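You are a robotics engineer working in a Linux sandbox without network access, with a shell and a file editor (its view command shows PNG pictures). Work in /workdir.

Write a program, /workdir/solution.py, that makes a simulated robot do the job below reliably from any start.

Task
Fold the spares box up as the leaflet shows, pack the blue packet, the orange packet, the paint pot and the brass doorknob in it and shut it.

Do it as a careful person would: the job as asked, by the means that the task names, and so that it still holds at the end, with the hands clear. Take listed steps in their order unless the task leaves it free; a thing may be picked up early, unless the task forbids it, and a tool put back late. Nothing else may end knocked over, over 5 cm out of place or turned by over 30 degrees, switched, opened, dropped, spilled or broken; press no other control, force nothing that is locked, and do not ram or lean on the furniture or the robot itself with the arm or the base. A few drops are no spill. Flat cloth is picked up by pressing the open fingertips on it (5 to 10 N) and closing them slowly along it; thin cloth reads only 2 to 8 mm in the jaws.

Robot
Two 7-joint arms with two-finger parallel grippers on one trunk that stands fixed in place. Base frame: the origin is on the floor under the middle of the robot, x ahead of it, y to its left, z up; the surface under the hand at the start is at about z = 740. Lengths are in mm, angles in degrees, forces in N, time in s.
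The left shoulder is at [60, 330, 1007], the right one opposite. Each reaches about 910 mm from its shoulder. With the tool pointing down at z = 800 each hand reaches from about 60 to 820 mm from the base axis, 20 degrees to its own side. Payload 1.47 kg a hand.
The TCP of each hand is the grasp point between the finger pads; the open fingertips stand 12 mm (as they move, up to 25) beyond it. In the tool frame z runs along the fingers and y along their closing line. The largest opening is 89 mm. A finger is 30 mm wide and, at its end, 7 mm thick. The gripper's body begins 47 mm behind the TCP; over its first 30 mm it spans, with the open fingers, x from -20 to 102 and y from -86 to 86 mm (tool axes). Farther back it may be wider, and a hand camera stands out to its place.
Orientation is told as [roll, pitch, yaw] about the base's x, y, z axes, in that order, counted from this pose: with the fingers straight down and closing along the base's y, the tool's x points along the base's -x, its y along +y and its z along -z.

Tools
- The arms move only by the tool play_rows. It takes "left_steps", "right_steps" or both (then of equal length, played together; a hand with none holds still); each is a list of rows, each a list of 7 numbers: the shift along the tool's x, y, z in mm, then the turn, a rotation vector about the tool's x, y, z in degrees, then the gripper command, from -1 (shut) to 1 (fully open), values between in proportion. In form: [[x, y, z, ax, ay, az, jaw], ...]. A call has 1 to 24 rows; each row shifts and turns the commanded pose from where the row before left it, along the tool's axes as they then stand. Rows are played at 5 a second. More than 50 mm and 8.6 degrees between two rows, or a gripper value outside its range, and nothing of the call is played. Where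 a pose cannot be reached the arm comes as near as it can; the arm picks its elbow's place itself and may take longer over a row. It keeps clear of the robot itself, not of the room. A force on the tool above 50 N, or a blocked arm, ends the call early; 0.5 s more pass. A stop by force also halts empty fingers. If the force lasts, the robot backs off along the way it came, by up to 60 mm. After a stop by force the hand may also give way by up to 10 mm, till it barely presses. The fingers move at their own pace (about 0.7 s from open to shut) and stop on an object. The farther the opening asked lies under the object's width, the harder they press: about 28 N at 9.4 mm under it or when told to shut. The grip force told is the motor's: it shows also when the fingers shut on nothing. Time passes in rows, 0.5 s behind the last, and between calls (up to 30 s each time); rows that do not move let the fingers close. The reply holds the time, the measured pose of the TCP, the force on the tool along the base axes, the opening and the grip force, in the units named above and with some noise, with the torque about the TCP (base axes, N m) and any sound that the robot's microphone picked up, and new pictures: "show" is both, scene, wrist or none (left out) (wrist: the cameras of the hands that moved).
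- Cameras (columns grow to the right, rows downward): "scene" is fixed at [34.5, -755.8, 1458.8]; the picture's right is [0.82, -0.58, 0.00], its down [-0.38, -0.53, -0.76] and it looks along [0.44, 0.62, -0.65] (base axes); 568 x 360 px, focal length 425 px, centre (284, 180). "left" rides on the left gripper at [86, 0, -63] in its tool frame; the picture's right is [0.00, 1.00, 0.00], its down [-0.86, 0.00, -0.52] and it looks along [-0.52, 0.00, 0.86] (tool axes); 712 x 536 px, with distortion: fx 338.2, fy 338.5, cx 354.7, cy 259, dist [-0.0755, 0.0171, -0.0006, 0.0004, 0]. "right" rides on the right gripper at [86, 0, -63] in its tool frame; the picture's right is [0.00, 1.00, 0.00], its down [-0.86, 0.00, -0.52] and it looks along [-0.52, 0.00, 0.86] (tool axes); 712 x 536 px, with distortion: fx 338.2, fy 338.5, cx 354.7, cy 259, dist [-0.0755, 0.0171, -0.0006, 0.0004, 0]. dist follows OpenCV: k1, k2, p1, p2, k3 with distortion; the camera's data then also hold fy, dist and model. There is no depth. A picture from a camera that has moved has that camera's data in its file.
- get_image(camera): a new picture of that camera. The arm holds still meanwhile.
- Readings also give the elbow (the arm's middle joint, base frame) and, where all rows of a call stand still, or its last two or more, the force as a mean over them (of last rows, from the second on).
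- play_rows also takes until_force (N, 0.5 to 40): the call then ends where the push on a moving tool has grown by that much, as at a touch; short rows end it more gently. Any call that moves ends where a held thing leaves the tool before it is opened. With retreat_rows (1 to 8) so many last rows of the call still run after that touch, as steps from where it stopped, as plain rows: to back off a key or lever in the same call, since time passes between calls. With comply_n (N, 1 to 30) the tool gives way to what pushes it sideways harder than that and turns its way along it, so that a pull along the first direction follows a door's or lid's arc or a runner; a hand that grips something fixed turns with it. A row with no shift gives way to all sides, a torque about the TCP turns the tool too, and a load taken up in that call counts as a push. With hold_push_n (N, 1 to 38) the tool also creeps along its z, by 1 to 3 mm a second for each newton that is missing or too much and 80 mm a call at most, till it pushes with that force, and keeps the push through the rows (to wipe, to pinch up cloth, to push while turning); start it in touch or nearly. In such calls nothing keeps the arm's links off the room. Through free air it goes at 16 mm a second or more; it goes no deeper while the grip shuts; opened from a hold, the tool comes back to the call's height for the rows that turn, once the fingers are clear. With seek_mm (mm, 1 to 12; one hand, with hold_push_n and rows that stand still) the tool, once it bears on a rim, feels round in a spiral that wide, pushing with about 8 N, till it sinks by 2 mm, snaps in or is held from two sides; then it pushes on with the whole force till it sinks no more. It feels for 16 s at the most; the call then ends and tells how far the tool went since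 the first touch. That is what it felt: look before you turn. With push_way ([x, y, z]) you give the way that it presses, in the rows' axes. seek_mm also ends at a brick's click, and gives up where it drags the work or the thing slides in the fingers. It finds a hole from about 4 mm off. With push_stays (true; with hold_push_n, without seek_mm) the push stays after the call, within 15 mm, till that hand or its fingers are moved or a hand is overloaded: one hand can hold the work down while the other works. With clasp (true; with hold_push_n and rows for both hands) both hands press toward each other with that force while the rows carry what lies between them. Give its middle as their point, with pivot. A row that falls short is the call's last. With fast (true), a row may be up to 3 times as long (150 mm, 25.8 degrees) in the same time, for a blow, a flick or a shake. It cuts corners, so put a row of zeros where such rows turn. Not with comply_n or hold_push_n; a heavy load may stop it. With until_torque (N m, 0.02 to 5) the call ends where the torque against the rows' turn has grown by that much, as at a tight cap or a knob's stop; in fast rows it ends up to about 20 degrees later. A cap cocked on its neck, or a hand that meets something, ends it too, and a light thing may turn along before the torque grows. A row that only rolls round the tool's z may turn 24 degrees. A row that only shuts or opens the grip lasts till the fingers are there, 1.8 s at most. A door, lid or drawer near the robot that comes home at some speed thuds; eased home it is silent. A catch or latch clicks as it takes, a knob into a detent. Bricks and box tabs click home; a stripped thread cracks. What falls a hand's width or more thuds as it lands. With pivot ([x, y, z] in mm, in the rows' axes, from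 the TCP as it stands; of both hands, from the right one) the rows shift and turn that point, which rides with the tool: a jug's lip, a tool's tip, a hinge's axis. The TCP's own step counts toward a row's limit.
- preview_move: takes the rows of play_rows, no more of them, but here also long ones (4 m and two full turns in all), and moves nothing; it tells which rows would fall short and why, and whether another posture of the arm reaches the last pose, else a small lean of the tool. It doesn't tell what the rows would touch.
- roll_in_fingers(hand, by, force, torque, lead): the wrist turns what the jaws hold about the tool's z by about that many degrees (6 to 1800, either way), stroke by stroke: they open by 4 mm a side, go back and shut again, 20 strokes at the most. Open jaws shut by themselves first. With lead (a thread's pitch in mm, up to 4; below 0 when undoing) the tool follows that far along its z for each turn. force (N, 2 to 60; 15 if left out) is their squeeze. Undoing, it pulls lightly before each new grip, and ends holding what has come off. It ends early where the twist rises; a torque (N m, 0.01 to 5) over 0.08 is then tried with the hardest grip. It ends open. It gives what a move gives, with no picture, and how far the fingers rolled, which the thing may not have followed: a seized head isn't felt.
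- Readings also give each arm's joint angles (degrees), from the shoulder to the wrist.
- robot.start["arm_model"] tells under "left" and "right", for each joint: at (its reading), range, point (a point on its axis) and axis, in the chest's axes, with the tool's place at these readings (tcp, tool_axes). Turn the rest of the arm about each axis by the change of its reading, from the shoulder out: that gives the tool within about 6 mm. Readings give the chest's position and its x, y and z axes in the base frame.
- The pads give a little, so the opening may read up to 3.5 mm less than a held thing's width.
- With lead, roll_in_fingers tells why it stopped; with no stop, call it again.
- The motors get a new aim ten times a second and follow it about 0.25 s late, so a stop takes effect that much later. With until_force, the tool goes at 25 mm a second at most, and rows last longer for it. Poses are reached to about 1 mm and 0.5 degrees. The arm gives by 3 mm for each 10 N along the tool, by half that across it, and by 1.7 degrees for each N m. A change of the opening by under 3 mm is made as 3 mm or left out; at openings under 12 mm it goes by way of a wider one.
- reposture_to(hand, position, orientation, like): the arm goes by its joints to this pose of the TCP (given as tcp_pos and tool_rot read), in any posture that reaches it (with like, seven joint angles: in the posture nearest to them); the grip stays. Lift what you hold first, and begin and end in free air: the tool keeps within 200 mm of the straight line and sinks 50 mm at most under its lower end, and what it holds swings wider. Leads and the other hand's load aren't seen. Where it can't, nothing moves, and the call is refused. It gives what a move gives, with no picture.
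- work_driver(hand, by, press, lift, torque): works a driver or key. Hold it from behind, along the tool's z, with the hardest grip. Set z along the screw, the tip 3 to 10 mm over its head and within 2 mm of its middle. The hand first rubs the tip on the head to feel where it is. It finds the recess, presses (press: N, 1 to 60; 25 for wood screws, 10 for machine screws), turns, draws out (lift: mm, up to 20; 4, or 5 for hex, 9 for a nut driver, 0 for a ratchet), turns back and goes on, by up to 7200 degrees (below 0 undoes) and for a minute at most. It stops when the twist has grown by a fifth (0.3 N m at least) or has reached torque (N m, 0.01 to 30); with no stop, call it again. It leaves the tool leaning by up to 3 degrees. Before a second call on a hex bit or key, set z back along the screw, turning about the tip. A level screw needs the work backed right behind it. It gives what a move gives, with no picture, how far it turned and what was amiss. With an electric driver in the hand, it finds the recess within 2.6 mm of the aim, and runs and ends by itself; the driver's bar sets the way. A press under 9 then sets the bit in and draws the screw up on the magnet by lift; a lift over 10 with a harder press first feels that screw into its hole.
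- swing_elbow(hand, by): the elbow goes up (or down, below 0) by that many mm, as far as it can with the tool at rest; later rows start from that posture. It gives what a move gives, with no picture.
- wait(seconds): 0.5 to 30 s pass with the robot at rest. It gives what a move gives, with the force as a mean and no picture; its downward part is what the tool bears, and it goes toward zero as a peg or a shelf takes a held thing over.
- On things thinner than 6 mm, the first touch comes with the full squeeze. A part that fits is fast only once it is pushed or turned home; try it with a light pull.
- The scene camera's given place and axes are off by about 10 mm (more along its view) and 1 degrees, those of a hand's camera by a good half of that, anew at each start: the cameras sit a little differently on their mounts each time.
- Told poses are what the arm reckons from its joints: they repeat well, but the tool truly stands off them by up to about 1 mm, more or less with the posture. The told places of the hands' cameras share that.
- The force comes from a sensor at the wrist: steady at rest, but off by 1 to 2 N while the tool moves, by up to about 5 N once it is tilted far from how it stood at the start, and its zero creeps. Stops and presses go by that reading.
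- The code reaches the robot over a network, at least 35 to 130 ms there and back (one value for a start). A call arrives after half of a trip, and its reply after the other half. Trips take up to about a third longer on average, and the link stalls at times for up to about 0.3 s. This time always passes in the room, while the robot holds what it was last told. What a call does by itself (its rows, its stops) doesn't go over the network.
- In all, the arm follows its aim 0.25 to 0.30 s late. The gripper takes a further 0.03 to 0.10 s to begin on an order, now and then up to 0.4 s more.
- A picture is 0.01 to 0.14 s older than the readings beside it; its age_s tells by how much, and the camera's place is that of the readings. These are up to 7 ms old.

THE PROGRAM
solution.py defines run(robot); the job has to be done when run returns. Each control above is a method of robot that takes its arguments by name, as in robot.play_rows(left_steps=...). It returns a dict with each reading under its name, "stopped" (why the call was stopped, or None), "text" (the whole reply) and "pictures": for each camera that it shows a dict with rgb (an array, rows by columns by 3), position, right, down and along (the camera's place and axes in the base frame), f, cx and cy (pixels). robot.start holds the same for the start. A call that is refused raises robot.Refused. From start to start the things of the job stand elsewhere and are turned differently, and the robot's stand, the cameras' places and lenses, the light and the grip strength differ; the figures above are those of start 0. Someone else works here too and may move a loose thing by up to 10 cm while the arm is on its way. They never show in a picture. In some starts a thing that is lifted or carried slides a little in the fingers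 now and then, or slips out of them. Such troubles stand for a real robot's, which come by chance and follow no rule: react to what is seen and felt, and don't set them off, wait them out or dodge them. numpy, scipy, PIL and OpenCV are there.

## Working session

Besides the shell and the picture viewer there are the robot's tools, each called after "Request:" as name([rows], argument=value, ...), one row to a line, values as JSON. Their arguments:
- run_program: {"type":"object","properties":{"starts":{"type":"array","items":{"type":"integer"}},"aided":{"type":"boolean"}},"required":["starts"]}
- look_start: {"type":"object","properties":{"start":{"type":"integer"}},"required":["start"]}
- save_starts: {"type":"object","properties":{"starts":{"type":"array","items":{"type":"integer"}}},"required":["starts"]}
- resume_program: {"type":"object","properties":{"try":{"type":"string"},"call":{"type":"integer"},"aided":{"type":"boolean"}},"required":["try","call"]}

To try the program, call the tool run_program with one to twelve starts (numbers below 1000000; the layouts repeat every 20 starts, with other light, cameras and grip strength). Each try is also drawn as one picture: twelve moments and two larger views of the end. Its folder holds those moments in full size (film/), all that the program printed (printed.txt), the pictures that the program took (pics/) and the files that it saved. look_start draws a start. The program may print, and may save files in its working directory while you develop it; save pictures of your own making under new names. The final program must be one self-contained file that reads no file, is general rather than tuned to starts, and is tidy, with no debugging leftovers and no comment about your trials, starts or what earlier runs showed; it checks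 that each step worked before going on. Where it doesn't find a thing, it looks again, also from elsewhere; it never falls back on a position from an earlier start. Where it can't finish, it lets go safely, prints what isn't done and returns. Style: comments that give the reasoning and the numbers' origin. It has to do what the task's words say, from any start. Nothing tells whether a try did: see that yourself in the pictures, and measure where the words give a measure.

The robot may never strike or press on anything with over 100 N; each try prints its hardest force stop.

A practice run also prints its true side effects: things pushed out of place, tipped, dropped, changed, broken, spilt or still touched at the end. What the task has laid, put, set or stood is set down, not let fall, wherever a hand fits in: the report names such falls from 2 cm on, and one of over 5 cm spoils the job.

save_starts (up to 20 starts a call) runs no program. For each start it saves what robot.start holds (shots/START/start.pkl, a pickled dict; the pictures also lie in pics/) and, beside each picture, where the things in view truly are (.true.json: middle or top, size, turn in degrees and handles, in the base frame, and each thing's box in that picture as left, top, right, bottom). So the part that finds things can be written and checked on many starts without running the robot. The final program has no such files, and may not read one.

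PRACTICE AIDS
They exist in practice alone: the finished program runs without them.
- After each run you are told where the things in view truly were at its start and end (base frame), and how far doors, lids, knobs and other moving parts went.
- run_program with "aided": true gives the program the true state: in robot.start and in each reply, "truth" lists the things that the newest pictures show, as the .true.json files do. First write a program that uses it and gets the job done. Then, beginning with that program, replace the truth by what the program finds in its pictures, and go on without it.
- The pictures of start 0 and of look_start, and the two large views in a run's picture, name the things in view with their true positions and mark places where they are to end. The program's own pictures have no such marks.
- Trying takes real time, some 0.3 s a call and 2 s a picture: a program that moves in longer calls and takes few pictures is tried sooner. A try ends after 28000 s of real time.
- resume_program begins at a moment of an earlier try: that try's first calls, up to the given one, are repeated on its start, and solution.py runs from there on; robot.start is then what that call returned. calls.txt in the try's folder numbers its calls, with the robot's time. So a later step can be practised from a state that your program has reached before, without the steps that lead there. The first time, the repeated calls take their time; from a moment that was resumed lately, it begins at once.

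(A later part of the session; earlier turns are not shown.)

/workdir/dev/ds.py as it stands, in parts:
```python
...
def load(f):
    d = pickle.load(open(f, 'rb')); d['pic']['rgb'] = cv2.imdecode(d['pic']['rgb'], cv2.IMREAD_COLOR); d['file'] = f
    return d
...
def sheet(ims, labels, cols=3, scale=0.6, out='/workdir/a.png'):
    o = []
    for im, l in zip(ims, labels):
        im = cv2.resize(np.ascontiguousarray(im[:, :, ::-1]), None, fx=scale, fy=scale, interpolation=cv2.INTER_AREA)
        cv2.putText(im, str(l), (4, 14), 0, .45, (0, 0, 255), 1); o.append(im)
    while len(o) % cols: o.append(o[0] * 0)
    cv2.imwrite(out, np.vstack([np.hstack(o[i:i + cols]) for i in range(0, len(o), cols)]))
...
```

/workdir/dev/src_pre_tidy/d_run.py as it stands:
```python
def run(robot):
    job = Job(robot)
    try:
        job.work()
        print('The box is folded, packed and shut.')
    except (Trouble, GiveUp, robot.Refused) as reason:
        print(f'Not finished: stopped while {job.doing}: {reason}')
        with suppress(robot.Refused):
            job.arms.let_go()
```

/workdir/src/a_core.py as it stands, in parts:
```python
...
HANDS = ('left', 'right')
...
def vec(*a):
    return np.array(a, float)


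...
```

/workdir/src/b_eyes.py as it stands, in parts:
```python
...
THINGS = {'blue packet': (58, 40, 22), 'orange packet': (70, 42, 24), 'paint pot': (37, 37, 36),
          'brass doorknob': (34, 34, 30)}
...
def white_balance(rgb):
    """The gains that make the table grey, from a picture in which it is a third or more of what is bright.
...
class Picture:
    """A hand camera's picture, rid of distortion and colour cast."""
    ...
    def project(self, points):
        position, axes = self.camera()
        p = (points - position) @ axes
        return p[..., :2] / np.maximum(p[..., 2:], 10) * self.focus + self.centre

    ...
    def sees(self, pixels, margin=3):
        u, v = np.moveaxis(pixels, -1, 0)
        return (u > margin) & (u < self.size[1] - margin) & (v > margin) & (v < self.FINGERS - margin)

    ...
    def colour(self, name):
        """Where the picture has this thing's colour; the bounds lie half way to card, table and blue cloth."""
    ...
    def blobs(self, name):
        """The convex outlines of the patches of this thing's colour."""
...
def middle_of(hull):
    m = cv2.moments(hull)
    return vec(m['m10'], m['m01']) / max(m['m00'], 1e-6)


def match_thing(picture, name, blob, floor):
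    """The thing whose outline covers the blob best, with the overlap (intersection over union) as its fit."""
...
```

```bash
cd /workdir; cat src/c_job.py
```

```text
class Lever:
    """One hand turning one panel up about its crease.

    Its frame has the crease as the y axis and x (called u) pointing out along the flat panel.  The fingers stand
    side by side along the panel's edge and push with their narrow faces."""

    def __init__(self, arms, hand, frame, length, width, camera_in=True):
        self.arms, self.hand, self.frame, self.length, self.width = arms, hand, frame, length, width
        self.axes, self.edge = down(0 if camera_in else 180), HALF_FINGER * (1 if camera_in else -1)
        self.felt, self.pressed = vec(0, 0, 0), 4.5

    def at(self, u, z, lean=0, lead=0, lift=0):
        """The fingertips' foremost inner corner at u, the lowest at z; one finger leads and lifts by so many mm."""
        span = self.width + 8
        tilt = turn(Z, np.degrees(lead / span)) @ turn(X, np.degrees(lift / span)) @ turn(Y, lean)
        p = vec(u + abs(lead) / 2, 0, z + lift / 2) + self.felt
        return self.frame.aim(p, tilt @ self.axes, self.width, self.edge)

    def move(self, path, *args, **options):
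        return self.arms.move(*args, **{self.hand: path}, **options)

    def tip(self):
        return self.frame.local(self.arms.tip(self.hand, self.edge))

    def touch(self, goal, force):
        touched = self.move(goal, 1, until_force=force)
        self.arms.sync(self.hand)
        return touched

    def pry(self, push, overhang=0):
        """Get the fingertips 6 mm below the edge of a flat panel.

        No finger fits under 3 mm of card.  So one nib presses on the cut edge and lifts it by friction as the
        hand rocks; then the other finger, still down on the table, takes over with its pad, and the first comes
        down beside it.  Where the panel overhangs the table, both pads can simply lift it; where no edge is
        felt, it is off the table already."""
        length, lead, lift = self.length, 2 * NIB, 5.5
        self.felt = vec(0, 0, 0)
        self.arms.travel(**{self.hand: self.at(length + 6 + overhang, 6, 0, lead)})
        self.move(self.at(length + 6, 4, 0, lead), 10)
        on_table = self.touch(self.at(length + 6, -4, 0, lead), 2.5)
        if on_table:
            self.felt[2], z = self.tip()[2], 0
        else:
            lead, z = 0, -6
        self.move(self.at(length + 5, z, 0, lead))
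        free = self.arms.force(self.hand)
        if not self.touch(self.at(length - 10, z, 0, lead), 4):
            return
        u = self.tip()[0] - lead / 2 - push / GIVE
        self.move(self.at(u, z, 0, lead), 2)
        lacking = push - (self.arms.force(self.hand) - free) @ self.frame.axes[:, 0]
        if lacking > 1:
            u -= min(3.5, lacking / 1.5)
            self.move(self.at(u, z, 0, lead), 2)
        if on_table:
            self.move(self.at(u, 0.3, 0, lead, lift), swing=2)
            self.move([self.at(u, 0.3, 0, -3, lift), self.at(u, 0.3, 0, -3), self.at(u, 0.3)], swing=2.5)
        else:
            self.move(self.at(u - 1, 2), 2)
        self.felt[0] = self.tip()[0] - length + 0.5
        self.pressed = self.tip()[0] - u

    def arc(self, angle):
        """The fingers behind the panel's edge when it stands at this angle.

        As soon as the table leaves room, they lean by 18 degrees so that their faces lift, and press in less."""
        corner = (0, HALF) + self.length * unit(angle) + HALF * unit(angle - 90)
        lean = np.interp(angle, [60, 100], [18, 8]) if angle > 60 else np.interp(corner[1], [8.5, 16.7], [0, 18])
        overlap = np.interp(angle, [40, 70], [7.5, 9])
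        press = np.interp(angle, [15, 35, 60], [self.pressed, 5.5, 4.5])
        face = max(90 - lean, angle)
        u, z = corner - overlap * unit(face) - press * unit(face - 90)
        return self.at(u, max(z, 0.7 + (2 * HALF_FINGER - NIB) * unit(lean)[1]), lean)

    def raise_to(self, top, push):
        self.pry(push)
        self.move([self.arc(a) for a in (*np.arange(12, 66, 6), *np.arange(68, top - 3, 9.4), top)])

    def crease(self, top, push):
        """Bend to top and hold: after 4 s a crease keeps 0.65 of its bend beyond 12 degrees."""
        self.raise_to(top, push)
        self.arms.pause(self.hand, 4.2)
        free = min(80, 0.65 * (top - 12) - 15)
        u = self.length * unit(free)[0] + 16
        self.move([self.arc(a) for a in np.linspace(top - 12, free, 4)] + [self.at(u, 40, 5), self.at(u, 80)])


class Job:
    # Where the things go in the box: that leaves the fingers room beside them, and the wings and the flap theirs.
    PLACES = dict(zip(THINGS, ((-35, 35), (35, 35), (35, -35), (-35, -35))))
    # Each millimetre under a thing's width grips with 3 N.  Cartons bear little; round things need and bear more.
    SQUEEZE = dict(zip(THINGS, (4, 4, 6, 10)))
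    # The middle of a wing's straight edge.
    WING_AT = 232
    # A nib slips off the cut edge under a push of less than about 8 N, and shoves the box at 12 N.
    PUSHES = 9, 8.3, 9.7

    def __init__(self, robot):
        self.arms, self.eyes = Arms(robot), Eyes(robot)
        self.doing, self.edge, self.goal = 'finding the blank', None, None
        self.dropped, self.slides = set(), dict.fromkeys(THINGS, 0)

    @property
    def box(self):
        return self.eyes.box

    def ensure(self, what, done, step, rounds=2, needed=False):
        """Repeat a step, which is told how hard to pry, till a look shows that it is done.

        One that is needed in any case is made whatever the first look shows."""
        for push in (*self.PUSHES * rounds, None):
            try:
                self.doing = what
                if done() and not needed:
                    return
                if push:
                    needed = False
                    step(push)
            except Trouble as trouble:
                print(f'{what}: {trouble}'[:150])
                self.arms.let_go()
        raise GiveUp('it does not come right')

    # ---- looking ----

    def find_box(self):
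        """Look from high up, and from more places till the box is found."""
        pictures = []
        for x, y in ((430, 250), (330, 160), (500, 330)):
            self.arms.travel(250, left=WORLD.aim((x, y, 300), down(180), 89),
                             right=WORLD.aim((x, -y, 300), down(180), 89))
            pictures += [self.eyes.snap(hand) for hand in HANDS]
            if self.eyes.search_box(pictures):
                self.eyes.fit_box(pictures, (16, 8))
                return
        raise GiveUp('the box is nowhere to be seen')

    def calibrate(self):
        """The cameras sit up to 20 mm off their told places.  Views of the flat blank from all round show how."""
        for _ in range(3):
            self.find_box()
            pictures = []
            for left, right, z, yaw in ((230, -110, 260, 270), (325, -165, 110, 270), (230, -110, 150, 180),
                                        (325, -165, 110, 90), (230, -110, 200, 90)):
                with suppress(Trouble):
                    self.arms.travel(left=self.box.aim((0, left, z), down(yaw), 89),
                                     right=self.box.aim((0, right, z), down(yaw), 89))
                pictures += [self.eyes.snap(hand) for hand in HANDS]
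            if self.eyes.fit_box(pictures, (24, 12, 6, 4), calibrate=True):
                return
        raise GiveUp('the views of the blank do not agree')

    def view(self, hand, x, y, z, yaw, panel=None):
        """Look at the box from this place in its frame; that renews its pose and measures the panel's angle."""
        for _ in range(3):
            self.arms.travel(**{hand: self.box.aim((x, y, z), down(yaw), 80)})
            picture = self.eyes.snap(hand)
            if self.eyes.watch(picture, panel):
                return picture
            self.find_box()
        raise GiveUp('the box does not look as it should')

    def angle(self, panel, *place):
        self.view(*place, panel=panel)
        return self.eyes.angles[panel]

    def park_left(self):
        self.arms.travel(left=WORLD.aim((350, 380, 250), down(180), 40))

    def look_round(self):
        """Find the things from above the table's right half; while one is missing, look from more places.

        The camera looks along the table first: with the dark floor in view it burns the pale things out."""
        self.park_left()
        seen = {}
        for k, (*place, yaw) in enumerate(((460, -60, 280, 270), (460, -300, 280, 270), (460, -500, 280, 270),
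                                           (400, -330, 280, 90), (570, -330, 200, 180), (570, -100, 200, 180),
                                           (350, -330, 200, 180), (350, -100, 200, 180), (420, 130, 280, 180))):
            self.arms.travel(right=WORLD.aim(place, down(yaw), 89))
            picture = self.eyes.snap('right')
            self.eyes.read_table(picture)
            for name in THINGS:
                thing = self.eyes.sight(picture, name)
                if thing and (name not in seen or thing.fit > seen[name].fit):
                    seen[name] = thing
            if k >= 2 and len(seen) == len(THINGS):
                self.eyes.things = seen
                return
        raise GiveUp('not found: ' + ', '.join(name for name in THINGS if name not in seen))

    def spot(self, name):
        """Measure a thing from close above.  If it isn't seen there, find it anew."""
        for _ in range(5):
            _, frame, _, opening = self.best_grip(name)
            self.arms.travel(right=self.over(frame, (35, 0, 110), opening))
            if name not in self.eyes.note_things(self.eyes.snap('right')):
                self.look_round()
            if np.linalg.norm(self.eyes.things[name].frame.origin - frame.origin) < 20:
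                return
        raise GiveUp(f'the {name} cannot be made out')

    # ---- carrying ----

    @staticmethod
    def over(frame, p, width):
        """A waypoint of the right hand with the fingers down.  Near its shoulder the wrist leans out of the way."""
        away = (frame.world(p) - (*SHOULDER['right'], 0)) * (1, 1, 0)
        lean = np.clip((230 - np.linalg.norm(away)) / 4, 0, 15)
        axis = np.cross(Z, away) @ frame.axes / np.linalg.norm(away)
        return frame.aim(p + 0.4 * lean * Z, turn(axis, lean) @ down(0), width)

    @staticmethod
    def room(frame, opening, obstacles):
        """How far the open fingers, standing on the table, keep from the obstacles.  They thicken upward."""
        x, y, z = abs(frame.local(obstacles)).T
        return np.maximum(x - HALF_FINGER, y - opening / 2 - FINGER_THICK - 0.28 * z).min()

    def best_grip(self, name, any_way=False):
        """Room, frame, the thing's width there and the opening.  Only a packet's narrow way fits into the box."""
        thing, obstacles, grips = self.eyes.things[name], self.eyes.obstacles(name), []
        length, width, _ = thing.size
        ways = [(yaw, width) for yaw in range(105, 271, 15)] if length == width else \
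            [(thing.frame.yaw, width), (thing.frame.yaw + 90, length)][:1 + any_way]
        for yaw, across in ways:
            frame = Frame(*thing.frame.origin[:2], 100 + (yaw - 100) % 180)
            for opening in np.minimum((across + 26, across + 12), FULL_OPEN):
                grips.append((self.room(frame, opening, obstacles), frame, across, opening))
        return max(grips, key=lambda g: min(g[0], 7) + (g[3] - g[2]) / 5 - g[2] / 20 - abs(g[1].yaw - 180) / 100)

    def take(self, name, here, width, opening):
        """Grip a thing; the opening that holds it."""
        arms, shut = self.arms, width - self.SQUEEZE[name]
        arms.travel(right=self.over(here, (0, 0, 70), opening))
        low = self.over(here, (0, 0, self.eyes.things[name].floor + 5), shut)
        if arms.move(20, right=(*low[:2], opening), until_force=8):
            raise Trouble('the fingers came down on something')
        arms.pause('right', 1, shut)
        if arms.width('right') < shut + 1.2:
            raise Trouble('the grip is empty')
        return shut

    def carry(self, name, grip, place, floor):
        """Carry a thing 10 mm over all that stands, and set it down by feel."""
        arms, thing, (_, here, width, opening) = self.arms, self.eyes.things[name], grip
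        shut, top = self.take(name, here, width, opening), self.eyes.obstacles(name)[:, 2].max() - TABLE + 15

        def go(*frames):
            arms.move(30, right=[self.over(frame, (0, 0, top), shut) for frame in frames], carrying=True)

        def seen_at():
            return self.eyes.snap('right').held(name, arms.tip('right') + 10 * Z)

        def lower():
            arms.move(5, right=self.over(place, (0, 0, floor), shut), until_force=3, carrying=True)
            arms.sync('right')
            return arms.tip('right')[2] - TABLE - floor

        self.dropped.add(name)
        gate = self.gate(name) if floor else place
        before = floor and seen_at()
        go(here, gate)
        # A thing that has slid in the fingers would catch on the wall (8 pixels are 4 mm).  It is set down in front
        # of the box and taken anew; one that does so every time is carried higher.
        if floor and not abs(seen_at() - before) < 8:
            self.slides[name] += 1
            if self.slides[name] > 2:
                top += 25
                go(gate)
            else:
                place, floor = gate, 0
        go(place)
        if lower() > 21 and floor:
            # It has met the wall or another thing.
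            go(place, gate)
            place, floor = gate, 0
            lower()
        if arms.width('right') > shut + 1.2:
            self.dropped.remove(name)
        arms.pause('right', 0.6, width + 14)
        arms.move(right=arms.shifted('right', 75 * Z))
        self.eyes.things[name] = Thing(place.child(0, 0, thing.frame.yaw - here.yaw), thing.size, floor)

    def pick_and_place(self, name, place):
        """Carry a thing to its place in the box or, with no place, aside.  A cramped thing is freed first."""
        self.spot(name)
        things = self.eyes.things
        if self.best_grip(name, not place)[0] < 0:
            nearest = sorted(things, key=lambda n: np.linalg.norm(things[n].frame.origin - things[name].frame.origin))
            name, place = max(nearest[:2], key=lambda n: self.best_grip(n, True)[0]), None
            self.spot(name)
        grip = self.best_grip(name, not place)
        self.carry(name, grip, place or self.free_spot(name), CARD if place else 0)

    # ---- making room ----

    def workplace(self):
        """Where the blank is to lie: square, and as near as the arms allow, clear of what stands behind it.

        Its near side must lie wholly on the table with room for a finger, or else well over the edge.  And it lies
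        so far to the right that the left wrist has room at the lid's near wing."""
        x = max(375, self.edge + (110 if self.edge > 255 else 152))
        wrist = x - 228 - SHOULDER['left'][0]
        y = SHOULDER['left'][1] - self.WING_AT - np.sqrt(max(0, ARM_ROOM ** 2 - wrist ** 2))
< truncated lines 305-367 >
...lf.arms.move(4, **at(frames[0], 9, 0.7))
        path = [at(frame, slack, 0.7) for frame in frames[:1] + frames + frames[-1:] * 2] + [at(frames[-1], 8, 0.7)]
        self.arms.move(**{hand: [p[hand] for p in path] for hand in HANDS})
        self.arms.move(**at(frames[-1], 8, 60))
        self.eyes.box = frames[-1]

    def slide_blank(self):
        """A pressing finger grips card no better than the table does, so the blank is pushed by its edges."""
        def off_lengthwise():
            return abs(self.box.yaw) > 4 or not -25 < self.box.origin[1] - self.goal.origin[1] < 6

        def in_place():
            self.view('left', 0, 230, 240, 270)
            self.view('right', 0, -150, 200, 270)
            return not off_lengthwise() and abs(self.box.origin[0] - self.goal.origin[0]) < 6 and abs(self.box.yaw) < 2

        def slide(_):
            if off_lengthwise():
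                self.shove(self.stages(), 80, 2, left=((0, FLAP_Y + FLAP), 90, 270), right=((0, -195.5), 270, 270))
                return
            x, y, _ = self.box.origin
            side = 1 if x > self.goal.origin[0] else -1
            frames = [Frame(*q) for q in np.linspace((x, y, self.box.yaw), (self.goal.origin[0], y, 0), 8)]
            # Crosswise it is pushed at the side edges of the flap (which slants by 16 degrees) and the inner wall.
            heading = 90 - 74 * side
            self.shove(frames, 0, 0, left=((72 * side, 334), heading, heading),
                       right=((83 * side, -172), 90 - 90 * side, 180))

        self.ensure('sliding the blank into place', in_place, slide)

    # ---- folding ----

    def hold(self, hand, y, lean, yaw, against=(0, 0, 0), push=35, z=CARD, width=40):
        """Hold the box down on its middle line; the wrist leans by `lean` toward the front, out of the way.

        A blank that has been moved is first brought back, as long as its ends are flat and can be pushed."""
        dx, dy, _ = self.box.origin - self.goal.origin
        if self.eyes.angles['front'] < 10 and (abs(dx) > 20 or not -50 < dy < 20 or abs(self.box.yaw) > 8):
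            self.make_room()
            self.slide_blank()
        goal = self.box.aim((0, y, z + HALF_FINGER * abs(unit(lean)[1])), turn(X, lean) @ down(yaw), width)
        self.arms.hold(hand, goal, push, self.box.axes @ against)

    def fold_side(self, side):
        panel, yaw = ('side', side), 90 - 90 * side

        def crease(push):
            self.hold('right', -40, 30, 90, (-5 * side, 0, 0))
            Lever(self.arms, 'left', self.box.child(BASE_X * side, 20, yaw), WALL, 50).crease(162, push)

        # Each degree that a side leans out lifts its ears by 1 mm, into the way of the front wall's top.
        self.ensure('folding a side up', lambda: self.angle(panel, 'left', 100 * side, 60, 140, yaw) > 86.5, crease,
                    needed=True)

    def fold_ear(self, side, end):
        """Sweep the ear round with one finger, then squeeze it back against its side between both."""
        hand = 'left' if end > 0 else 'right'

        def at(out, along, width, z=17):
            p = side * (BASE_X + out + width / 2), end * (EAR_Y + along + HALF_FINGER), z
            return self.box.aim(p, down(270), width)

        def behind(angle, radius, width):
            along, inward = radius * unit(angle) + HALF * unit(angle - 90)
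            return at(np.interp(angle, [70, 100], [FINGER_THICK + 2, 0]) - inward, along, width)

        def crease(_):
            self.hold(*(('right', -40, 30, 90) if end > 0 else ('left', 55, -30, 270)))
            # Bending the side over has splayed the ear outward by up to 40 degrees.
            self.arms.travel(75, **{hand: at(56, 22, 0, 60)})
            sweep = [behind(a, 36, w) for a, w in zip(range(0, 121, 20), (0, 0, 18, 35, 52, 52, 52))]
            self.arms.move(24, **{hand: [at(56, 22, 0), at(30, 26, 0)] + sweep})
            top = 157
            self.arms.move(rows=3, **{hand: behind(top, 42, 42 * unit(top)[1] - HALF * unit(top)[0] + HALF)})
            self.arms.pause(hand, 3.4)
            self.arms.move(**{hand: [behind(120, 36, 52)] * 2})
            self.arms.move(**{hand: [behind(90, 36, 52), at(-36, 24, 52), at(-36, 24, 52, 85)]})

        # The front and back walls take an ear the last few degrees.
        self.ensure('turning an ear in',
                    lambda: self.angle(('ear', side, end), hand, -40 * side, end * 95 - 15, 160, 270) > 76, crease,
                    needed=True)

    def raise_front(self, push):
        """Stand the front wall up against the ears and push its upper part over them, to crease the wall's top."""
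        self.hold('left', 55, -30, 270)
        lever = Lever(self.arms, 'right', self.box.child(0, -BASE_Y, -90), FRONT, 30)
        lever.raise_to(84, push)
        lever.felt[0] = 0
        over = [(0, RIM) + 43 * unit(90 + a) + HALF * unit(a) for a in (10, 25, 45, 65, 85)] + [(-58, 46), (-58, 35)]
        lever.move([lever.at(*p) for p in over], rows=4)
        self.arms.pause('right', 3)
        lever.move([lever.at(-55, 55), lever.at(-30, 95), lever.at(10, 120)], 20)

    def roll_front(self):
        """Astride the front wall, draw the inner wall down and against the ears till its tabs are in the slots."""
        self.hold('left', 0, -30, 270)
        box, arms = self.box, self.arms

        def at(y, z, width, lean=0):
            """The inner finger's pad at y from the front wall's crease; leaning brings the outer finger lower."""
            return box.aim((0, *((y - BASE_Y, z) - width / 2 * unit(lean))), turn(X, lean) @ down(180), width)

        arms.travel(110, right=at(-55, 110, 44, 42))
        # The inner finger pushes the inner wall over from behind while the outer one stands the front wall up.
        arms.move(12, right=[at(-55, 72, 44, 42), at(-10, 66, 44, 42), at(29, 59, 44, 42), at(36, 50, 42, 22)])
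        arms.move(rows=2, right=[at(y, z, y + 3) for y, z in ((38, 39), (38, 28), (35, 19), (30, 13), (27, 10))])
        # The tabs scrape over the base on their way; a rising finger lifts them instead of jamming them.
        arms.move(rows=5, right=[at(y, z, y + 2) for y, z in ((23, 14), (19, 18), (15, 21), (11, 24), (7, 26))])
        arms.move(rows=6, right=at(3.4, 27, 0))
        arms.move(rows=5, right=at(3.4, 14, 0), until_force=30)
        arms.move(rows=3, right=at(23.4, 22, 40))
        arms.move(right=at(23.4, 75, 40))
        arms.move(rows=4, right=at(3.4, 60, 0))
        arms.move(3, right=at(3.4, 40, 0), until_force=25)
        arms.move(right=at(3.4, 75, 0))

    def fold_front(self):
        """With its tabs out of the slots the wall springs back to about 52 degrees."""
        def latched():
            self.arms.travel(left=self.box.aim((0, 300, 150), down(270), 80))
            self.view('right', 0, 10, 230, 180, 'front')
            self.arms.travel(right=self.box.aim((0, -170, 150), down(180), 44))
            return self.eyes.angles['front'] > 76 and self.eyes.angles['top'] > 60

        def roll(push):
            if self.eyes.angles['top'] < 30:
                self.raise_front(push)
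            else:
                self.roll_front()

        self.ensure('rolling the front wall in', latched, roll, 3)
        self.eyes.angles.update(LATCHED | dict.fromkeys(SIDES, 90))

    def fold_wing(self, side):
        panel, yaw = ('wing', side), 90 - 90 * side

        def crease(push):
            self.hold('right', 160, 42, 270, (-5 * side, 0, 0))
            Lever(self.arms, 'left', self.box.child(WING_X * side, self.WING_AT, yaw), WING, 40).crease(163, push)

        # Only a wing that leans in passes inside the side wall as the lid comes down.
        self.ensure('folding a wing up', lambda: self.angle(panel, 'left', 0, 262, 160, 270) > 91, crease, needed=True)

    def fold_flap(self):
        """The flap is only half creased: springing against the inner wall, it is what keeps the lid shut."""
        def crease(push):
            self.hold('right', 160, 42, 270, (0, -5, 0))
            Lever(self.arms, 'left', self.box.child(0, FLAP_Y, 90), FLAP, 40, camera_in=False).crease(108, push)

        # Bent to 108 degrees it keeps 62.
        self.ensure('folding the flap up', lambda: self.angle('flap', 'left', 0, 262, 160, 270) > 54, crease,
                    needed=True)

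    # ---- packing ----

    def is_packed(self, name):
        """In the box, clear of where the wings and the flap come in, and under the lid."""
        x, y, z = self.box.local(self.eyes.things[name].rim()).T
        return abs(x).max() < 76 and y.min() > -68 and y.max() < 86 and z.max() < RIM - HALF

    def place_in_box(self, name):
        """The thing's own place; if another thing has fallen there, the nearest one with room."""
        length, width, _ = self.eyes.things[name].size
        obstacles = self.eyes.obstacles(name)

        def merit(p):
            frame = self.box.child(*p, 270)
            x, y, _ = abs(frame.local(obstacles)).T
            room = min(self.room(frame, width + 14, obstacles) + 4, np.maximum(x - length / 2, y - width / 2).min())
            return min(room, 3) - np.linalg.norm(np.subtract(p, self.PLACES[name])) / 100

        return self.box.child(*max(((x, y) for x in range(-35, 36, 5) for y in range(-45, 61, 5)
                                    if -63 < y - length / 2 and y + length / 2 < 80), key=merit), 270)

    def pack(self):
        """In the task's order.  A thing that fell into the box is set down anew, if the fingers can get at it."""
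        def packed():
            seen = self.eyes.note_things(self.view('right', 0, -10, 220, 270))
            for name in THINGS:
                if name not in seen and self.is_packed(name):
                    self.spot(name)
            to_do[:] = [name for name in THINGS
                        if not self.is_packed(name) or (name in self.dropped and self.best_grip(name)[0] > 0)]
            self.doing = 'packing the ' + ', '.join(to_do)
            return not to_do

        to_do = []
        self.park_left()
        self.ensure('packing', packed, lambda _: self.pick_and_place(to_do[0], self.place_in_box(to_do[0])), 7)

    # ---- shutting ----

    def raise_lid(self, push):
        """Bring the lid over the box till its flap hangs just above the front wall."""
        arms = self.arms
        arms.travel(left=self.box.aim((0, 340, 260), down(90), 40))
        self.hold('right', -BASE_Y - 3.4, 10, 90, push=28, z=RIM + HALF, width=60)
        reach = FLAP_Y - BASE_Y + HALF
        lever = Lever(arms, 'left', self.box.child(0, BASE_Y, 90), reach, 40)

        def under(angle, lean, overlap, press):
            edge = (0, HALF) + reach * unit(angle) + HALF * unit(angle - 90)
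            return lever.at(*(edge - overlap * unit(max(90 - lean, angle)) - press * unit(-lean)), lean)

        def on_lid(angle, radius, lean):
            corner = min(0, 2 * HALF_FINGER * unit(-lean) @ unit(angle))
            return lever.at(*((0, RIM) + radius * unit(90 + angle) + (HALF - corner) * unit(angle)), lean)

        # The flap leans out over the lid's edge.
        lever.pry(push, overhang=32)
        # Leaning far, the fingers carry the lid on their faces; pressed along itself it would buckle at its crease.
        lever.move([under(*q) for q in ((3, 8, 7, 5), (5, 24, 7.5, 4.5), (8, 42, 10, 3), (15, 50, 18, 0),
                                        (30, 50, 25, 0), (45, 48, 25, 0), (60, 40, 25, 0), (75, 28, 25, 0))])
        lever.felt[0] = 0
        lever.move([on_lid(0, 140, 25), on_lid(22, 140, 30)], 20)
        arms.travel(62, right=self.box.aim((0, -200, 62), down(90), 60))
        arms.travel(right=self.box.aim((0, -200, 130), down(180), 60))
        lever.move([on_lid(*q) for q in ((40, 125, 40), (55, 100, 50), (68, 75, 50), (73, 70, 50))], 10)
        return lever

    def shut_lid(self, push):
        """One finger turns the flap in behind the front wall while the other presses the lid down."""
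        arms, lever = self.arms, self.raise_lid(push)

        def astride(y, z, lean, width):
            """The lower finger's pad at (y, z); the upper one is to rest on the lid."""
            return self.box.aim((0, *((y, z) + width / 2 * unit(lean))), turn(X, lean) @ down(180), width)

        arms.move(20, right=astride(-150, 105, 25, 51))
        over = dict(back=90, lid=70)
        if self.eyes.likeliest(self.eyes.snap('right').mismatch, [FLAT_LID, dict(back=48, lid=30), over]) != [over]:
            raise Trouble('the lid has not come up')
        arms.move(20, right=[astride(-108, 95, 25, 51), astride(-104, 79, 25, 51)])
        lever.move([lever.at(-20, 110, 50), lever.at(25, 80, 50), lever.at(16, 38, 50)], 20)
        lever.move(lever.at(1, 38, 50), 4)
        arms.move(rows=5, right=[astride(-92, 74, 25, 51), astride(-79, 70, 25, 51), astride(-79, 59, 25, 52),
                                 astride(-79, 59, 25, 40), astride(-79, 59, 25, 29)])
        upper = (-79, 59) + 29 * unit(25)
        arms.move(rows=3, right=[astride(*(upper - w * unit(8)), 8, w) for w in (29, 60)])
        arms.move(4, right=astride(*((upper[0], RIM + 0.5) - 60 * unit(8)), 8, 60), until_force=12)
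        arms.pause('right', 4)
        arms.move(15, right=arms.shifted('right', 70 * Z))
        lever.move(lever.at(60, 60, 50))

    def is_shut(self):
        """From high up the lid is found wherever it stands.  A small gap under it only shows from the side."""
        def gap(*place):
            self.view('left', *place, 'lid')
            return 180 - self.eyes.angles['back'] - self.eyes.angles['lid']

        self.arms.travel(200, right=self.box.aim((0, -280, 200), down(180), 60))
        self.arms.travel(260, left=self.box.aim((0, 60, 260), down(180), 80))
        # With its flap resting on the front wall the lid gapes by 13 degrees.
        return gap(0, 60, 260, 180) < 20 and gap(100, -6, 205, 270) < 6

    def shut(self):
        self.ensure('shutting the lid', self.is_shut, self.shut_lid)

    def steps(self):
        """The job in the leaflet's order, as names and actions."""
        sides = {'far': 1, 'near': -1}
        yield 'take up the working posture', self.arms.reposture
        yield 'find the blank', self.calibrate
        yield 'make room for it', self.make_room
        yield 'slide it into place', self.slide_blank
        for name, side in sides.items():
            yield f'fold the {name} side up', partial(self.fold_side, side)
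        for where, end in (('back', 1), ('front', -1)):
            for name, side in reversed(sides.items()):
                yield f'turn the {name} {where} ear in', partial(self.fold_ear, side, end)
        yield 'roll the front wall in', self.fold_front
        for name, side in sides.items():
            yield f'fold the {name} wing up', partial(self.fold_wing, side)
        yield 'fold the flap up', self.fold_flap
        yield 'pack the things', self.pack
        yield 'shut the lid', self.shut
```

```bash
cd /workdir; cat src/d_run.py; ls shots/5000; cat dev/ends.py; cat dev/raw.py
```

```text
def run(robot):
    job = Job(robot)
    steps = list(job.steps())
    for k, (_, action) in enumerate(steps):
        try:
            action()
        except Exception as reason:
            # Whatever has ended the job, the hands must not stay on the box.
            print(f'Stopped while {job.doing}: {reason}')
            print('Not done: ' + '; '.join(name for name, _ in steps[k:]))
            with suppress(robot.Refused):
                job.arms.let_go()
            return
    print('The box is folded, packed and shut.')
pics
start.pkl
# for each run: the program's last look into the open box, and its last look at the shut one
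import sys,glob,cv2; sys.path.insert(0,'/workdir/dev'); import ds
ims=[];L=[]
for r in sys.argv[1:]:
    F=sorted(f for f in glob.glob(f'{r}/pics/*_left.*') if not f.endswith('json'))
    ims+=[cv2.imread(F[-3])[20:300,330:610,::-1],cv2.resize(cv2.imread(F[-1])[:320,20:400,::-1],(280,280))]; L+=[r.split('start')[-1]]*2
ds.sheet(ims,L,min(8,len(ims)),.55)
# pictures of unaided runs, from their pics folder
exec(open('/workdir/dev/vt.py').read())
import json, glob
np.set_printoptions(suppress=True, linewidth=200, legacy='1.25', precision=2)
def raw(r, n=None):
    F=[f for f in sorted(glob.glob(f'/workdir/runs/{r}/pics/*.png')) if '000_' not in f and 'scene' not in f][:n]
    return [(f[:-4].split('_')[-1], {**json.load(open(f[:-3]+'json')), 'rgb': cv2.imread(f)[:,:,::-1].copy()}) for f in F]
```

```bash
cd /workdir; sed -n 300,372p src/c_job.py; ls shots/5000/pics; cat dev/vt.py | head -40; cat dev/ds.py; cat shots/5000/pics/*right.true.json | head -80
```

```text
        Its near side must lie wholly on the table with room for a finger, or else well over the edge.  And it lies
        so far to the right that the left wrist has room at the lid's near wing."""
        x = max(375, self.edge + (110 if self.edge > 255 else 152))
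        wrist = x - 228 - SHOULDER['left'][0]
        y = SHOULDER['left'][1] - self.WING_AT - np.sqrt(max(0, ARM_ROOM ** 2 - wrist ** 2))
        return Frame(x, min(y, 10), 0)

    def stages(self):
        """The blank's way: it turns about its middle, as friction makes it, and then goes along the table."""
        middle, goal = self.box.child(0, MIDDLE, 0), self.goal.origin
        yaws = np.linspace(middle.yaw, 0, int(abs(middle.yaw) / 3) + 2)
        frames = [Frame(*middle.origin[:2], yaw).child(0, -MIDDLE, 0) for yaw in yaws]
        x, y, _ = frames[-1].origin
        # Friction at the pushing fingers lets it go up to 10 degrees aslant.
        far = abs(goal[1] - y)
        end = np.clip(goal[0], x - 0.17 * far, x + 0.17 * far), goal[1]
        return frames + [Frame(*q, 0) for q in np.linspace((x, y), end, int(far / 22) + 2)]

    def in_the_way(self, p):
        """Whether a thing at p would be met by the sliding blank, or by the fingers that work round it."""
        x, y, _ = self.goal.local(p)
        return (abs(x) < 240 and y > -285) or any(
            (abs(x) < 185 and y > -240) or (abs(x) < 135 and y > -285)
            for x, y, _ in (frame.local(p) for frame in self.stages()))

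    def gate(self, name):
        """A place in front of the box, as far from the other things as may be."""
        obstacles = self.eyes.obstacles(name)
        return max((self.box.child(x, y, 270) for y in (-165, -195) for x in (0, 35, 70, 105)),
                   key=lambda frame: min(self.room(frame, 70, obstacles), 30))

    def free_spot(self, name):
        """The nearest bare place beyond the blank's front with room for the fingers."""
        things = self.eyes.things
        spots = [vec(x, y, TABLE) for x in np.arange(max(300, self.edge + 70), self.edge + 340, 15)
                 for y in np.arange(self.goal.origin[1] - 310, -600, -15)]
        for spot in sorted(spots, key=lambda s: np.linalg.norm(s - things[name].frame.origin)):
            if (all(np.linalg.norm(spot - t.frame.origin) > 100 for n, t in things.items() if n != name)
                    and not self.in_the_way(spot + 20 * Y) and self.eyes.is_bare(spot[:2], 45)):
                return Frame(*spot[:2], 180)
        raise GiveUp(f'there is no free place for the {name}')

    def make_room(self):
        def hindering():
            return [name for name, thing in self.eyes.things.items() if self.in_the_way(thing.frame.origin)]

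        def clear():
            self.look_round()
            self.edge = self.eyes.table_edge()
            self.goal = self.workplace()
            return not hindering()

        def put_aside(_):
            for name in sorted(hindering(), key=lambda n: self.eyes.things[n].frame.origin[1]):
                self.pick_and_place(name, None)

        self.ensure('making room for the blank', clear, put_aside)

    def shove(self, frames, width, slack, **edges):
        """Take the blank through these frames with the fingers' narrow faces, since their backs ride up on card.

        For each hand: a point on an edge, the heading of that edge's outward normal, and the tool's yaw."""
        def at(frame, gap, z):
            return {hand: frame.aim((*(p + (HALF_FINGER + gap) * unit(heading)), z), down(yaw), width)
                    for hand, (p, heading, yaw) in edges.items()}

        self.arms.travel(60, **at(frames[0], 9, 10))
        self.arms.move(4, **at(frames[0], 9, 0.7))
        path = [at(frame, slack, 0.7) for frame in frames[:1] + frames + frames[-1:] * 2] + [at(frames[-1], 8, 0.7)]
        self.arms.move(**{hand: [p[hand] for p in path] for hand in HANDS})
        self.arms.move(**at(frames[-1], 8, 60))
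        self.eyes.box = frames[-1]

000_left.json
000_left.png
000_left.true.json
000_right.json
000_right.png
000_right.true.json
000_scene.json
000_scene.png
000_scene.true.json
import sys, time; sys.path.insert(0,'/workdir/dev'); import ds
exec(open('/workdir/src/a_core.py').read()); exec(open('/workdir/src/b_eyes.py').read())
LR = {1: 'right', -1: 'left'}
NAMES = {'front': 'front wall', 'top': 'wall top', 'inner': 'inner wall', 'back': 'back wall', 'lid': 'lid', 'flap': 'lid flap'}
for s in (1, -1):
    NAMES['side', s] = LR[s] + ' side'; NAMES['wing', s] = LR[s] + ' lid wing'
    NAMES['ear', s, 1] = LR[s] + ' back ear'; NAMES['ear', s, -1] = LR[s] + ' front ear'
def tangles(d): 
    a = dict.fromkeys(PANELS, 0.0); a.update({k: d['truth'][n]['now'] for k, n in NAMES.items() if n in d['truth'] and abs(d['truth'][n]['now']) > .5}); return a
def err(e, d): return np.round(np.r_[e.box.origin[:2] - d['box'][:2], e.box.yaw - d['box'][2]], 2)
def overlay(p, e, reach=4):
    im = np.clip(p.rgb - 8, 0, 255).astype('u1').copy(); pl = e.placed()
    m = (p.draw(pl) * 200).astype('u1'); im[cv2.Canny(m, 20, 40) > 0] = (0, 255, 255)
    for q in p.outline(pl, reach)[2]: cv2.circle(im, tuple(np.round(q).astype(int)), 1, (255, 0, 0), -1)
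    return im
def calibrate(D):
    e = Eyes(None); P = [Picture(d['pic'], e.mounts[d['hand']]) for d in D[:8]]
    e.search_box(P[:2]); e0 = err(e, D[0]); e.fit_box(P[:2], (16, 8)); e1 = err(e, D[0])
    ok = e.fit_box(P, (24, 12, 6, 4), True)
    return e, P, (e0, e1, ok)
def restore(d):
    st=d['state']; e=Eyes(None); e.box=st['box'] and Frame(*st['box']); e.angles=dict(st['angles'])
    for h in HANDS: e.mounts[h][:len(st["mounts"][h])]=st["mounts"][h]
    e.things={n:Thing(Frame(*f),s,fl) for n,(f,s,fl) in st['things'].items()}
    if 'bare' in st: e.bare=np.unpackbits(st['bare'])[:e.bare.size].reshape(e.bare.shape)>0
    return e, pic(d,e)
def one(r,i): return ds.load(f'/workdir/runs/{r}/v{i:02d}.pkl')
def tanim(p): return np.dstack([np.clip(p.tan*120,0,255).astype('u1')]*3)

import os, functools
@functools.lru_cache(None)
def gains_of(folder, hand):
    for i in (0, 1):
        d = ds.load(f'{folder}/v{i:02d}.pkl')
        if d['state'].get('gains', {}).get(hand) is not None: return d['state']['gains'][hand]
        if d['hand'] == hand: return white_balance(d['pic']['rgb'][:305])
    return np.ones(3)
def pic(d, e): return Picture(d['pic'], e.mounts[d['hand']], gains_of(os.path.dirname(d['file']), d['hand']))
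import pickle, glob, cv2, numpy as np, sys
def load(f):
    d = pickle.load(open(f, 'rb')); d['pic']['rgb'] = cv2.imdecode(d['pic']['rgb'], cv2.IMREAD_COLOR); d['file'] = f
    return d
def run(name): return [load(f) for f in sorted(glob.glob(f'/workdir/runs/{name}/v*.pkl'), key=lambda f: (len(f), f))]
def sheet(ims, labels, cols=3, scale=0.6, out='/workdir/a.png'):
    o = []
    for im, l in zip(ims, labels):
        im = cv2.resize(np.ascontiguousarray(im[:, :, ::-1]), None, fx=scale, fy=scale, interpolation=cv2.INTER_AREA)
        cv2.putText(im, str(l), (4, 14), 0, .45, (0, 0, 255), 1); o.append(im)
    while len(o) % cols: o.append(o[0] * 0)
    cv2.imwrite(out, np.vstack([np.hstack(o[i:i + cols]) for i in range(0, len(o), cols)]))
if __name__ == '__main__':
    ds = run(sys.argv[1]); a, b = int(sys.argv[2]), int(sys.argv[3])
    sheet([d['pic']['rgb'] for d in ds[a:b]], [f"{a+i} {d['hand']} {d['tag']}" for i, d in enumerate(ds[a:b])], int(sys.argv[4]), float(sys.argv[5]))
{"time_s": 0.0, "things": [{"name": "spares box", "centre": [424.0, -71.0, 741.0], "size": [173.0, 183.0, 3.0], "yaw": 11.0, "tilt": 0, "foot_top_z": [740.0, 743.0], "box": [589, 130, 728, 286]}, {"name": "blue packet", "centre": [622.0, -232.0, 751.0], "size": [58.0, 40.0, 22.0], "yaw": 94.0, "tilt": 0, "foot_top_z": [740.0, 762.0], "box": [485, 328, 534, 361]}, {"name": "spares box inside", "top": [424.0, -69.0, 743.0], "size": [146.0, 146.0], "yaw": 11.0}, {"name": "orange packet", "centre": [368.0, -450.0, 752.0], "size": [70.0, 42.0, 24.0], "yaw": 44.0, "tilt": 0, "foot_top_z": [740.0, 764.0], "box": [315, 122, 396, 207]}, {"name": "paint pot", "centre": [613.0, -321.0, 758.0], "size": [37.0, 37.0, 36.0], "yaw": -11.0, "tilt": 0, "foot_top_z": [740.0, 776.0], "box": [434, 326, 467, 365]}, {"name":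 "brass doorknob", "centre": [423.0, -282.0, 755.0], "size": [34.0, 34.0, 30.0], "yaw": -98.0, "tilt": 0, "foot_top_z": [740.0, 770.0], "box": [496, 202, 530, 235]}, {"name": "spares box back wall", "centre": [401.0, 42.0, 741.0], "moves": "turns", "axis": [0.98, 0.2, 0.0], "pivot": [406.0, 19.0, 741.0], "now": -0.0, "shut_open": [90.0, 0.0]}, {"name": "spares box right back ear", "centre": [510.0, 64.0, 741.0], "handles": [[501.0, 83.0, 741.0]], "moves": "turns", "axis": [0.98, 0.2, 0.0], "pivot": [516.0, 37.0, 741.0], "now": 0.0, "shut_open": [90.0, 0.0], "box": [715, 263, 728, 290]}, {"name": "spares box right side", "centre": [532.0, -49.0, 741.0], "moves": "turns", "axis": [0.2, -0.98, 0.0], "pivot": [509.0, -54.0, 741.0], "now": 0.0, "shut_open": [90.0, 0.0], "box": [585, 262, 728, 313]}, {"name": "spares box inner wall", "centre": [457.0, -238.0, 741.0], "handles": [[460.0, -253.0, 741.0]], "moves": "turns", "axis": [-0.98, -0.2, 0.0], "pivot": [453.0, -215.0, 741.0], "now": -0.0, "shut_open": [90.0, 0.0], "box": [511, 164, 565, 295]}, {"name": "spares box left front ear", "centre": [339.0, -208.0, 741.0], "handles": [[353.0, -228.0, 741.0]], "moves": "turns", "axis": [-0.98, -0.2, 0.0], "pivot": [332.0, -179.0, 741.0], "now": -0.0, "shut_open": [90.0, 0.0], "box": [560, 105, 628, 162]}, {"name": "spares box lid", "centre": [379.0, 151.0, 741.0], "moves": "turns", "axis": [0.98, 0.2, 0.0], "pivot": [396.0, 66.0, 741.0], "now": 0.0, "shut_open": [90.0, 0.0]}, {"name": "spares box right lid wing", "centre": [478.0, 174.0, 741.0], "handles": [[488.0, 187.0, 741.0]], "moves": "turns", "axis": [0.2, -0.98, 0.0], "pivot": [460.0, 167.0, 741.0], "now": 0.0, "shut_open": [90.0, 0.0]}, {"name": "spares box left back ear", "centre": [293.0, 20.0, 741.0], "handles": [[298.0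, 42.0, 741.0]], "moves": "turns", "axis": [0.98, 0.2, 0.0], "pivot": [298.0, -6.0, 741.0], "now": 0.0, "shut_open": [90.0, 0.0]}, {"name": "spares box wall top", "centre": [452.0, -211.0, 741.0], "moves": "turns", "axis": [-0.98, -0.2, 0.0], "pivot": [451.0, -208.0, 741.0], "now": -0.0, "shut_open": [90.0, 0.0], "box": [548, 164, 571, 292]}, {"name": "spares box left side", "centre": [315.0, -93.0, 741.0], "moves": "turns", "axis": [-0.2, 0.98, 0.0], "pivot": [339.0, -88.0, 741.0], "now": 0.0, "shut_open": [90.0, 0.0], "box": [615, 83, 727, 156]}]}
```

```bash
cd /workdir; cat > dev/shots.py <<'EOF'
exec(open('/workdir/dev/vt.py').read())
import pickle, json, glob
np.set_printoptions(suppress=True, linewidth=200, legacy='1.25', precision=2)
ims=[];L=[]
for s in sys.argv[1:]:
    st=pickle.load(open(f'/workdir/shots/{s}/start.pkl','rb'))
    row=f'{s}'
    for h in HANDS:
        d=st['pictures'][h]
        try: g=white_balance(d['rgb'][:305])
        except Exception as e: row+=f' {h} EXC {e}'; continue
        p=Picture(d,np.zeros(7),g)
        T=json.load(open(f'/workdir/shots/{s}/pics/000_{h}.true.json'))['things']
        row+=f' | {h[0]} g={g} p90={np.percentile(d["rgb"][:305].min(2),90):.0f} burnt={np.mean(d["rgb"][:305].max(2)>=254):.2f}'
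        for t in T:
            if t['name'] in THINGS and 'box' in t:
                c=p.project(vec(*t['centre']))
                if not p.sees(c,25): continue
                bl=[b for b in p.blobs(t['name']) if np.linalg.norm(middle_of(b)-c)<30]
                fit=max([match_thing(p,t['name'],b,0).fit for b in bl],default=0)
                row+=f' {t["name"].split()[0][:3]}={fit:.2f}'
        ims.append(np.clip(p.rgb[:305]-8,0,255).astype('u1'));L.append(f'{s}{h[0]}')
    print(row)
ds.sheet(ims,L,6,.33)
EOF
python3 dev/shots.py $(seq 5000 5019)
```

```text
5000 | l g=[0.97 1.   1.02] p90=194 burnt=0.00 blu=0.88 pai=0.93 bra=0.75 | r g=[0.99 1.   1.  ] p90=239 burnt=0.04 ora=0.95 bra=0.80
5001 | l g=[0.95 1.   1.05] p90=194 burnt=0.00 ora=0.93 | r g=[0.97 1.01 1.02] p90=222 burnt=0.00 pai=0.94 bra=0.62
5002 | l g=[1.02 1.01 0.97] p90=194 burnt=0.00 blu=0.92 bra=0.78 | r g=[1.03 1.01 0.96] p90=201 burnt=0.00 blu=0.97
5003 | l g=[1.02 1.   0.98] p90=210 burnt=0.00 ora=0.81 bra=0.54 | r g=[1.03 1.   0.97] p90=206 burnt=0.00 blu=0.85 ora=0.87 bra=0.58
5004 | l g=[0.98 1.01 1.01] p90=196 burnt=0.00 ora=0.82 bra=0.83 | r g=[1.02 1.   0.98] p90=213 burnt=0.00 blu=0.88 pai=0.91 bra=0.71
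5005 | l g=[1. 1. 1.] p90=185 burnt=0.00 blu=0.93 pai=0.80 | r g=[1.03 0.99 0.98] p90=225 burnt=0.01 blu=0.92 ora=0.93
5006 | l g=[0.99 0.99 1.02] p90=237 burnt=0.05 | r g=[0.98 1.   1.03] p90=204 burnt=0.00 blu=0.94 ora=0.95
5007 | l g=[1.01 1.   0.99] p90=210 burnt=0.00 ora=0.94 pai=0.91 bra=0.22 | r g=[1. 1. 1.] p90=244 burnt=0.07 blu=0.92 ora=0.98 pai=0.97
5008 | l g=[1.01 1.   1.  ] p90=193 burnt=0.00 | r g=[0.96 0.99 1.05] p90=164 burnt=0.00 blu=0.95 ora=0.89 bra=0.85
5009 | l g=[0.99 1.01 1.  ] p90=211 burnt=0.00 ora=0.92 pai=0.98 | r g=[0.95 1.01 1.05] p90=208 burnt=0.01 blu=0.74 ora=0.96 pai=0.91
5010 | l g=[0.98 1.   1.02] p90=209 burnt=0.00 blu=0.93 | r g=[1.01 1.   0.99] p90=234 burnt=0.00 blu=0.91 ora=0.94 pai=0.87
5011 | l g=[1. 1. 1.] p90=199 burnt=0.00 blu=0.91 ora=0.93 | r g=[0.99 1.   1.01] p90=230 burnt=0.00 blu=0.91 ora=0.93 pai=0.96
5012 | l g=[0.99 1.   1.01] p90=202 burnt=0.00 blu=0.94 pai=0.89 bra=0.82 | r g=[0.99 1.01 1.  ] p90=223 burnt=0.00 blu=0.97 pai=0.94
5013 | l g=[0.99 1.   1.01] p90=245 burnt=0.06 ora=0.76 bra=0.72 | r g=[1. 1. 1.] p90=205 burnt=0.00 blu=0.83 ora=0.89 pai=0.97
5014 | l g=[0.92 1.01 1.07] p90=218 burnt=0.03 | r g=[0.98 1.   1.03] p90=215 burnt=0.00
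5015 | l g=[0.96 1.01 1.04] p90=201 burnt=0.00 ora=0.90 pai=0.95 bra=0.70 | r g=[0.96 1.   1.04] p90=182 burnt=0.00 blu=0.84 ora=0.86 bra=0.75
5016 | l g=[0.97 1.   1.03] p90=211 burnt=0.00 blu=0.89 pai=0.95 bra=0.55 | r g=[0.96 1.01 1.03] p90=187 burnt=0.00 blu=0.91 pai=0.97 bra=0.79
5017 | l g=[1.   1.01 0.99] p90=192 burnt=0.00 bra=0.80 | r g=[0.98 1.01 1.01] p90=167 burnt=0.00 blu=0.91 pai=0.95 bra=0.77
5018 | l g=[0.99 1.   1.01] p90=209 burnt=0.00 pai=0.93 | r g=[1.08 0.98 0.94] p90=183 burnt=0.00 ora=0.91 pai=0.94 bra=0.66
5019 | l g=[1.   0.99 1.01] p90=212 burnt=0.00 ora=0.89 | r g=[0.97 1.01 1.03] p90=235 burnt=0.07 blu=0.88 ora=0.88 pai=0.88 bra=0.84
```

View /workdir/a.png

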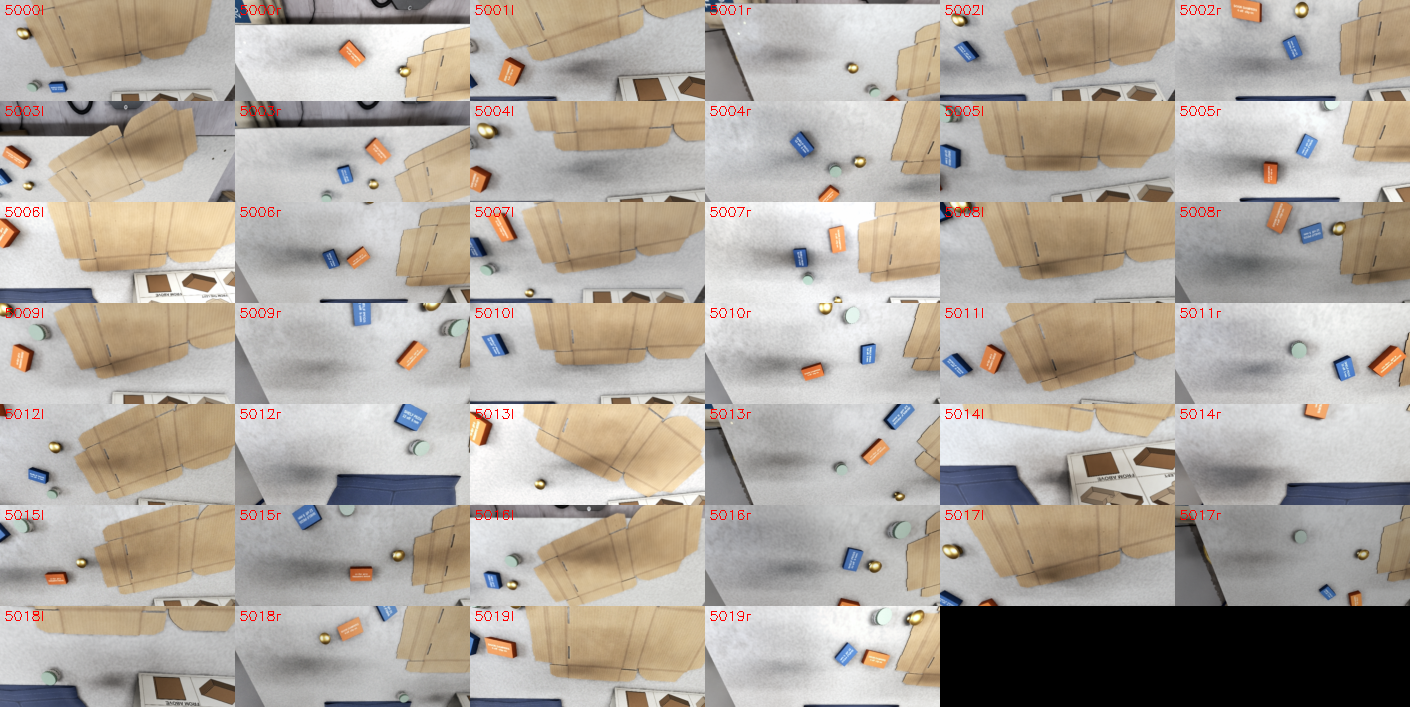

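```bash
cd /workdir; cat > dev/knob.py <<'EOF'
exec(open('/workdir/dev/vt.py').read())
import pickle, json, glob
ims=[];L=[]
for s in sys.argv[1:]:
    st=pickle.load(open(f'/workdir/shots/{s}/start.pkl','rb'))
    for h in HANDS:
        d=st['pictures'][h]
        g=white_balance(d['rgb'][:305]); p=Picture(d,np.zeros(7),g)
        T=json.load(open(f'/workdir/shots/{s}/pics/000_{h}.true.json'))['things']
        for t in T:
            if t['name']=='brass doorknob' and 'box' in t:
                c=p.project(vec(*t['centre']))
                if not p.sees(c,25): continue
                bl=[b for b in p.blobs(t['name']) if np.linalg.norm(middle_of(b)-c)<30]
                fit=max([match_thing(p,t['name'],b,0).fit for b in bl],default=0)
                im=np.clip(p.rgb-8,0,255).astype('u1'); m=p.colour(t['name'])
                im2=im.copy(); im2[m]=(255,0,255)
                for b in bl: cv2.polylines(im2,[b.astype('i4')],True,(0,255,0))
                f=lambda a: cv2.resize(cv2.getRectSubPix(a,(70,70),tuple(map(float,c))),(140,140),interpolation=cv2.INTER_NEAREST)
                ims.append(np.hstack([f(im),f(im2)]));L.append(f'{s}{h[0]} {fit:.2f} z{d["position"][2]-740:.0f}')
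ds.sheet(ims,L,5,1)
EOF
python3 dev/knob.py $(seq 5000 5019)
```

```text
(no output)
```

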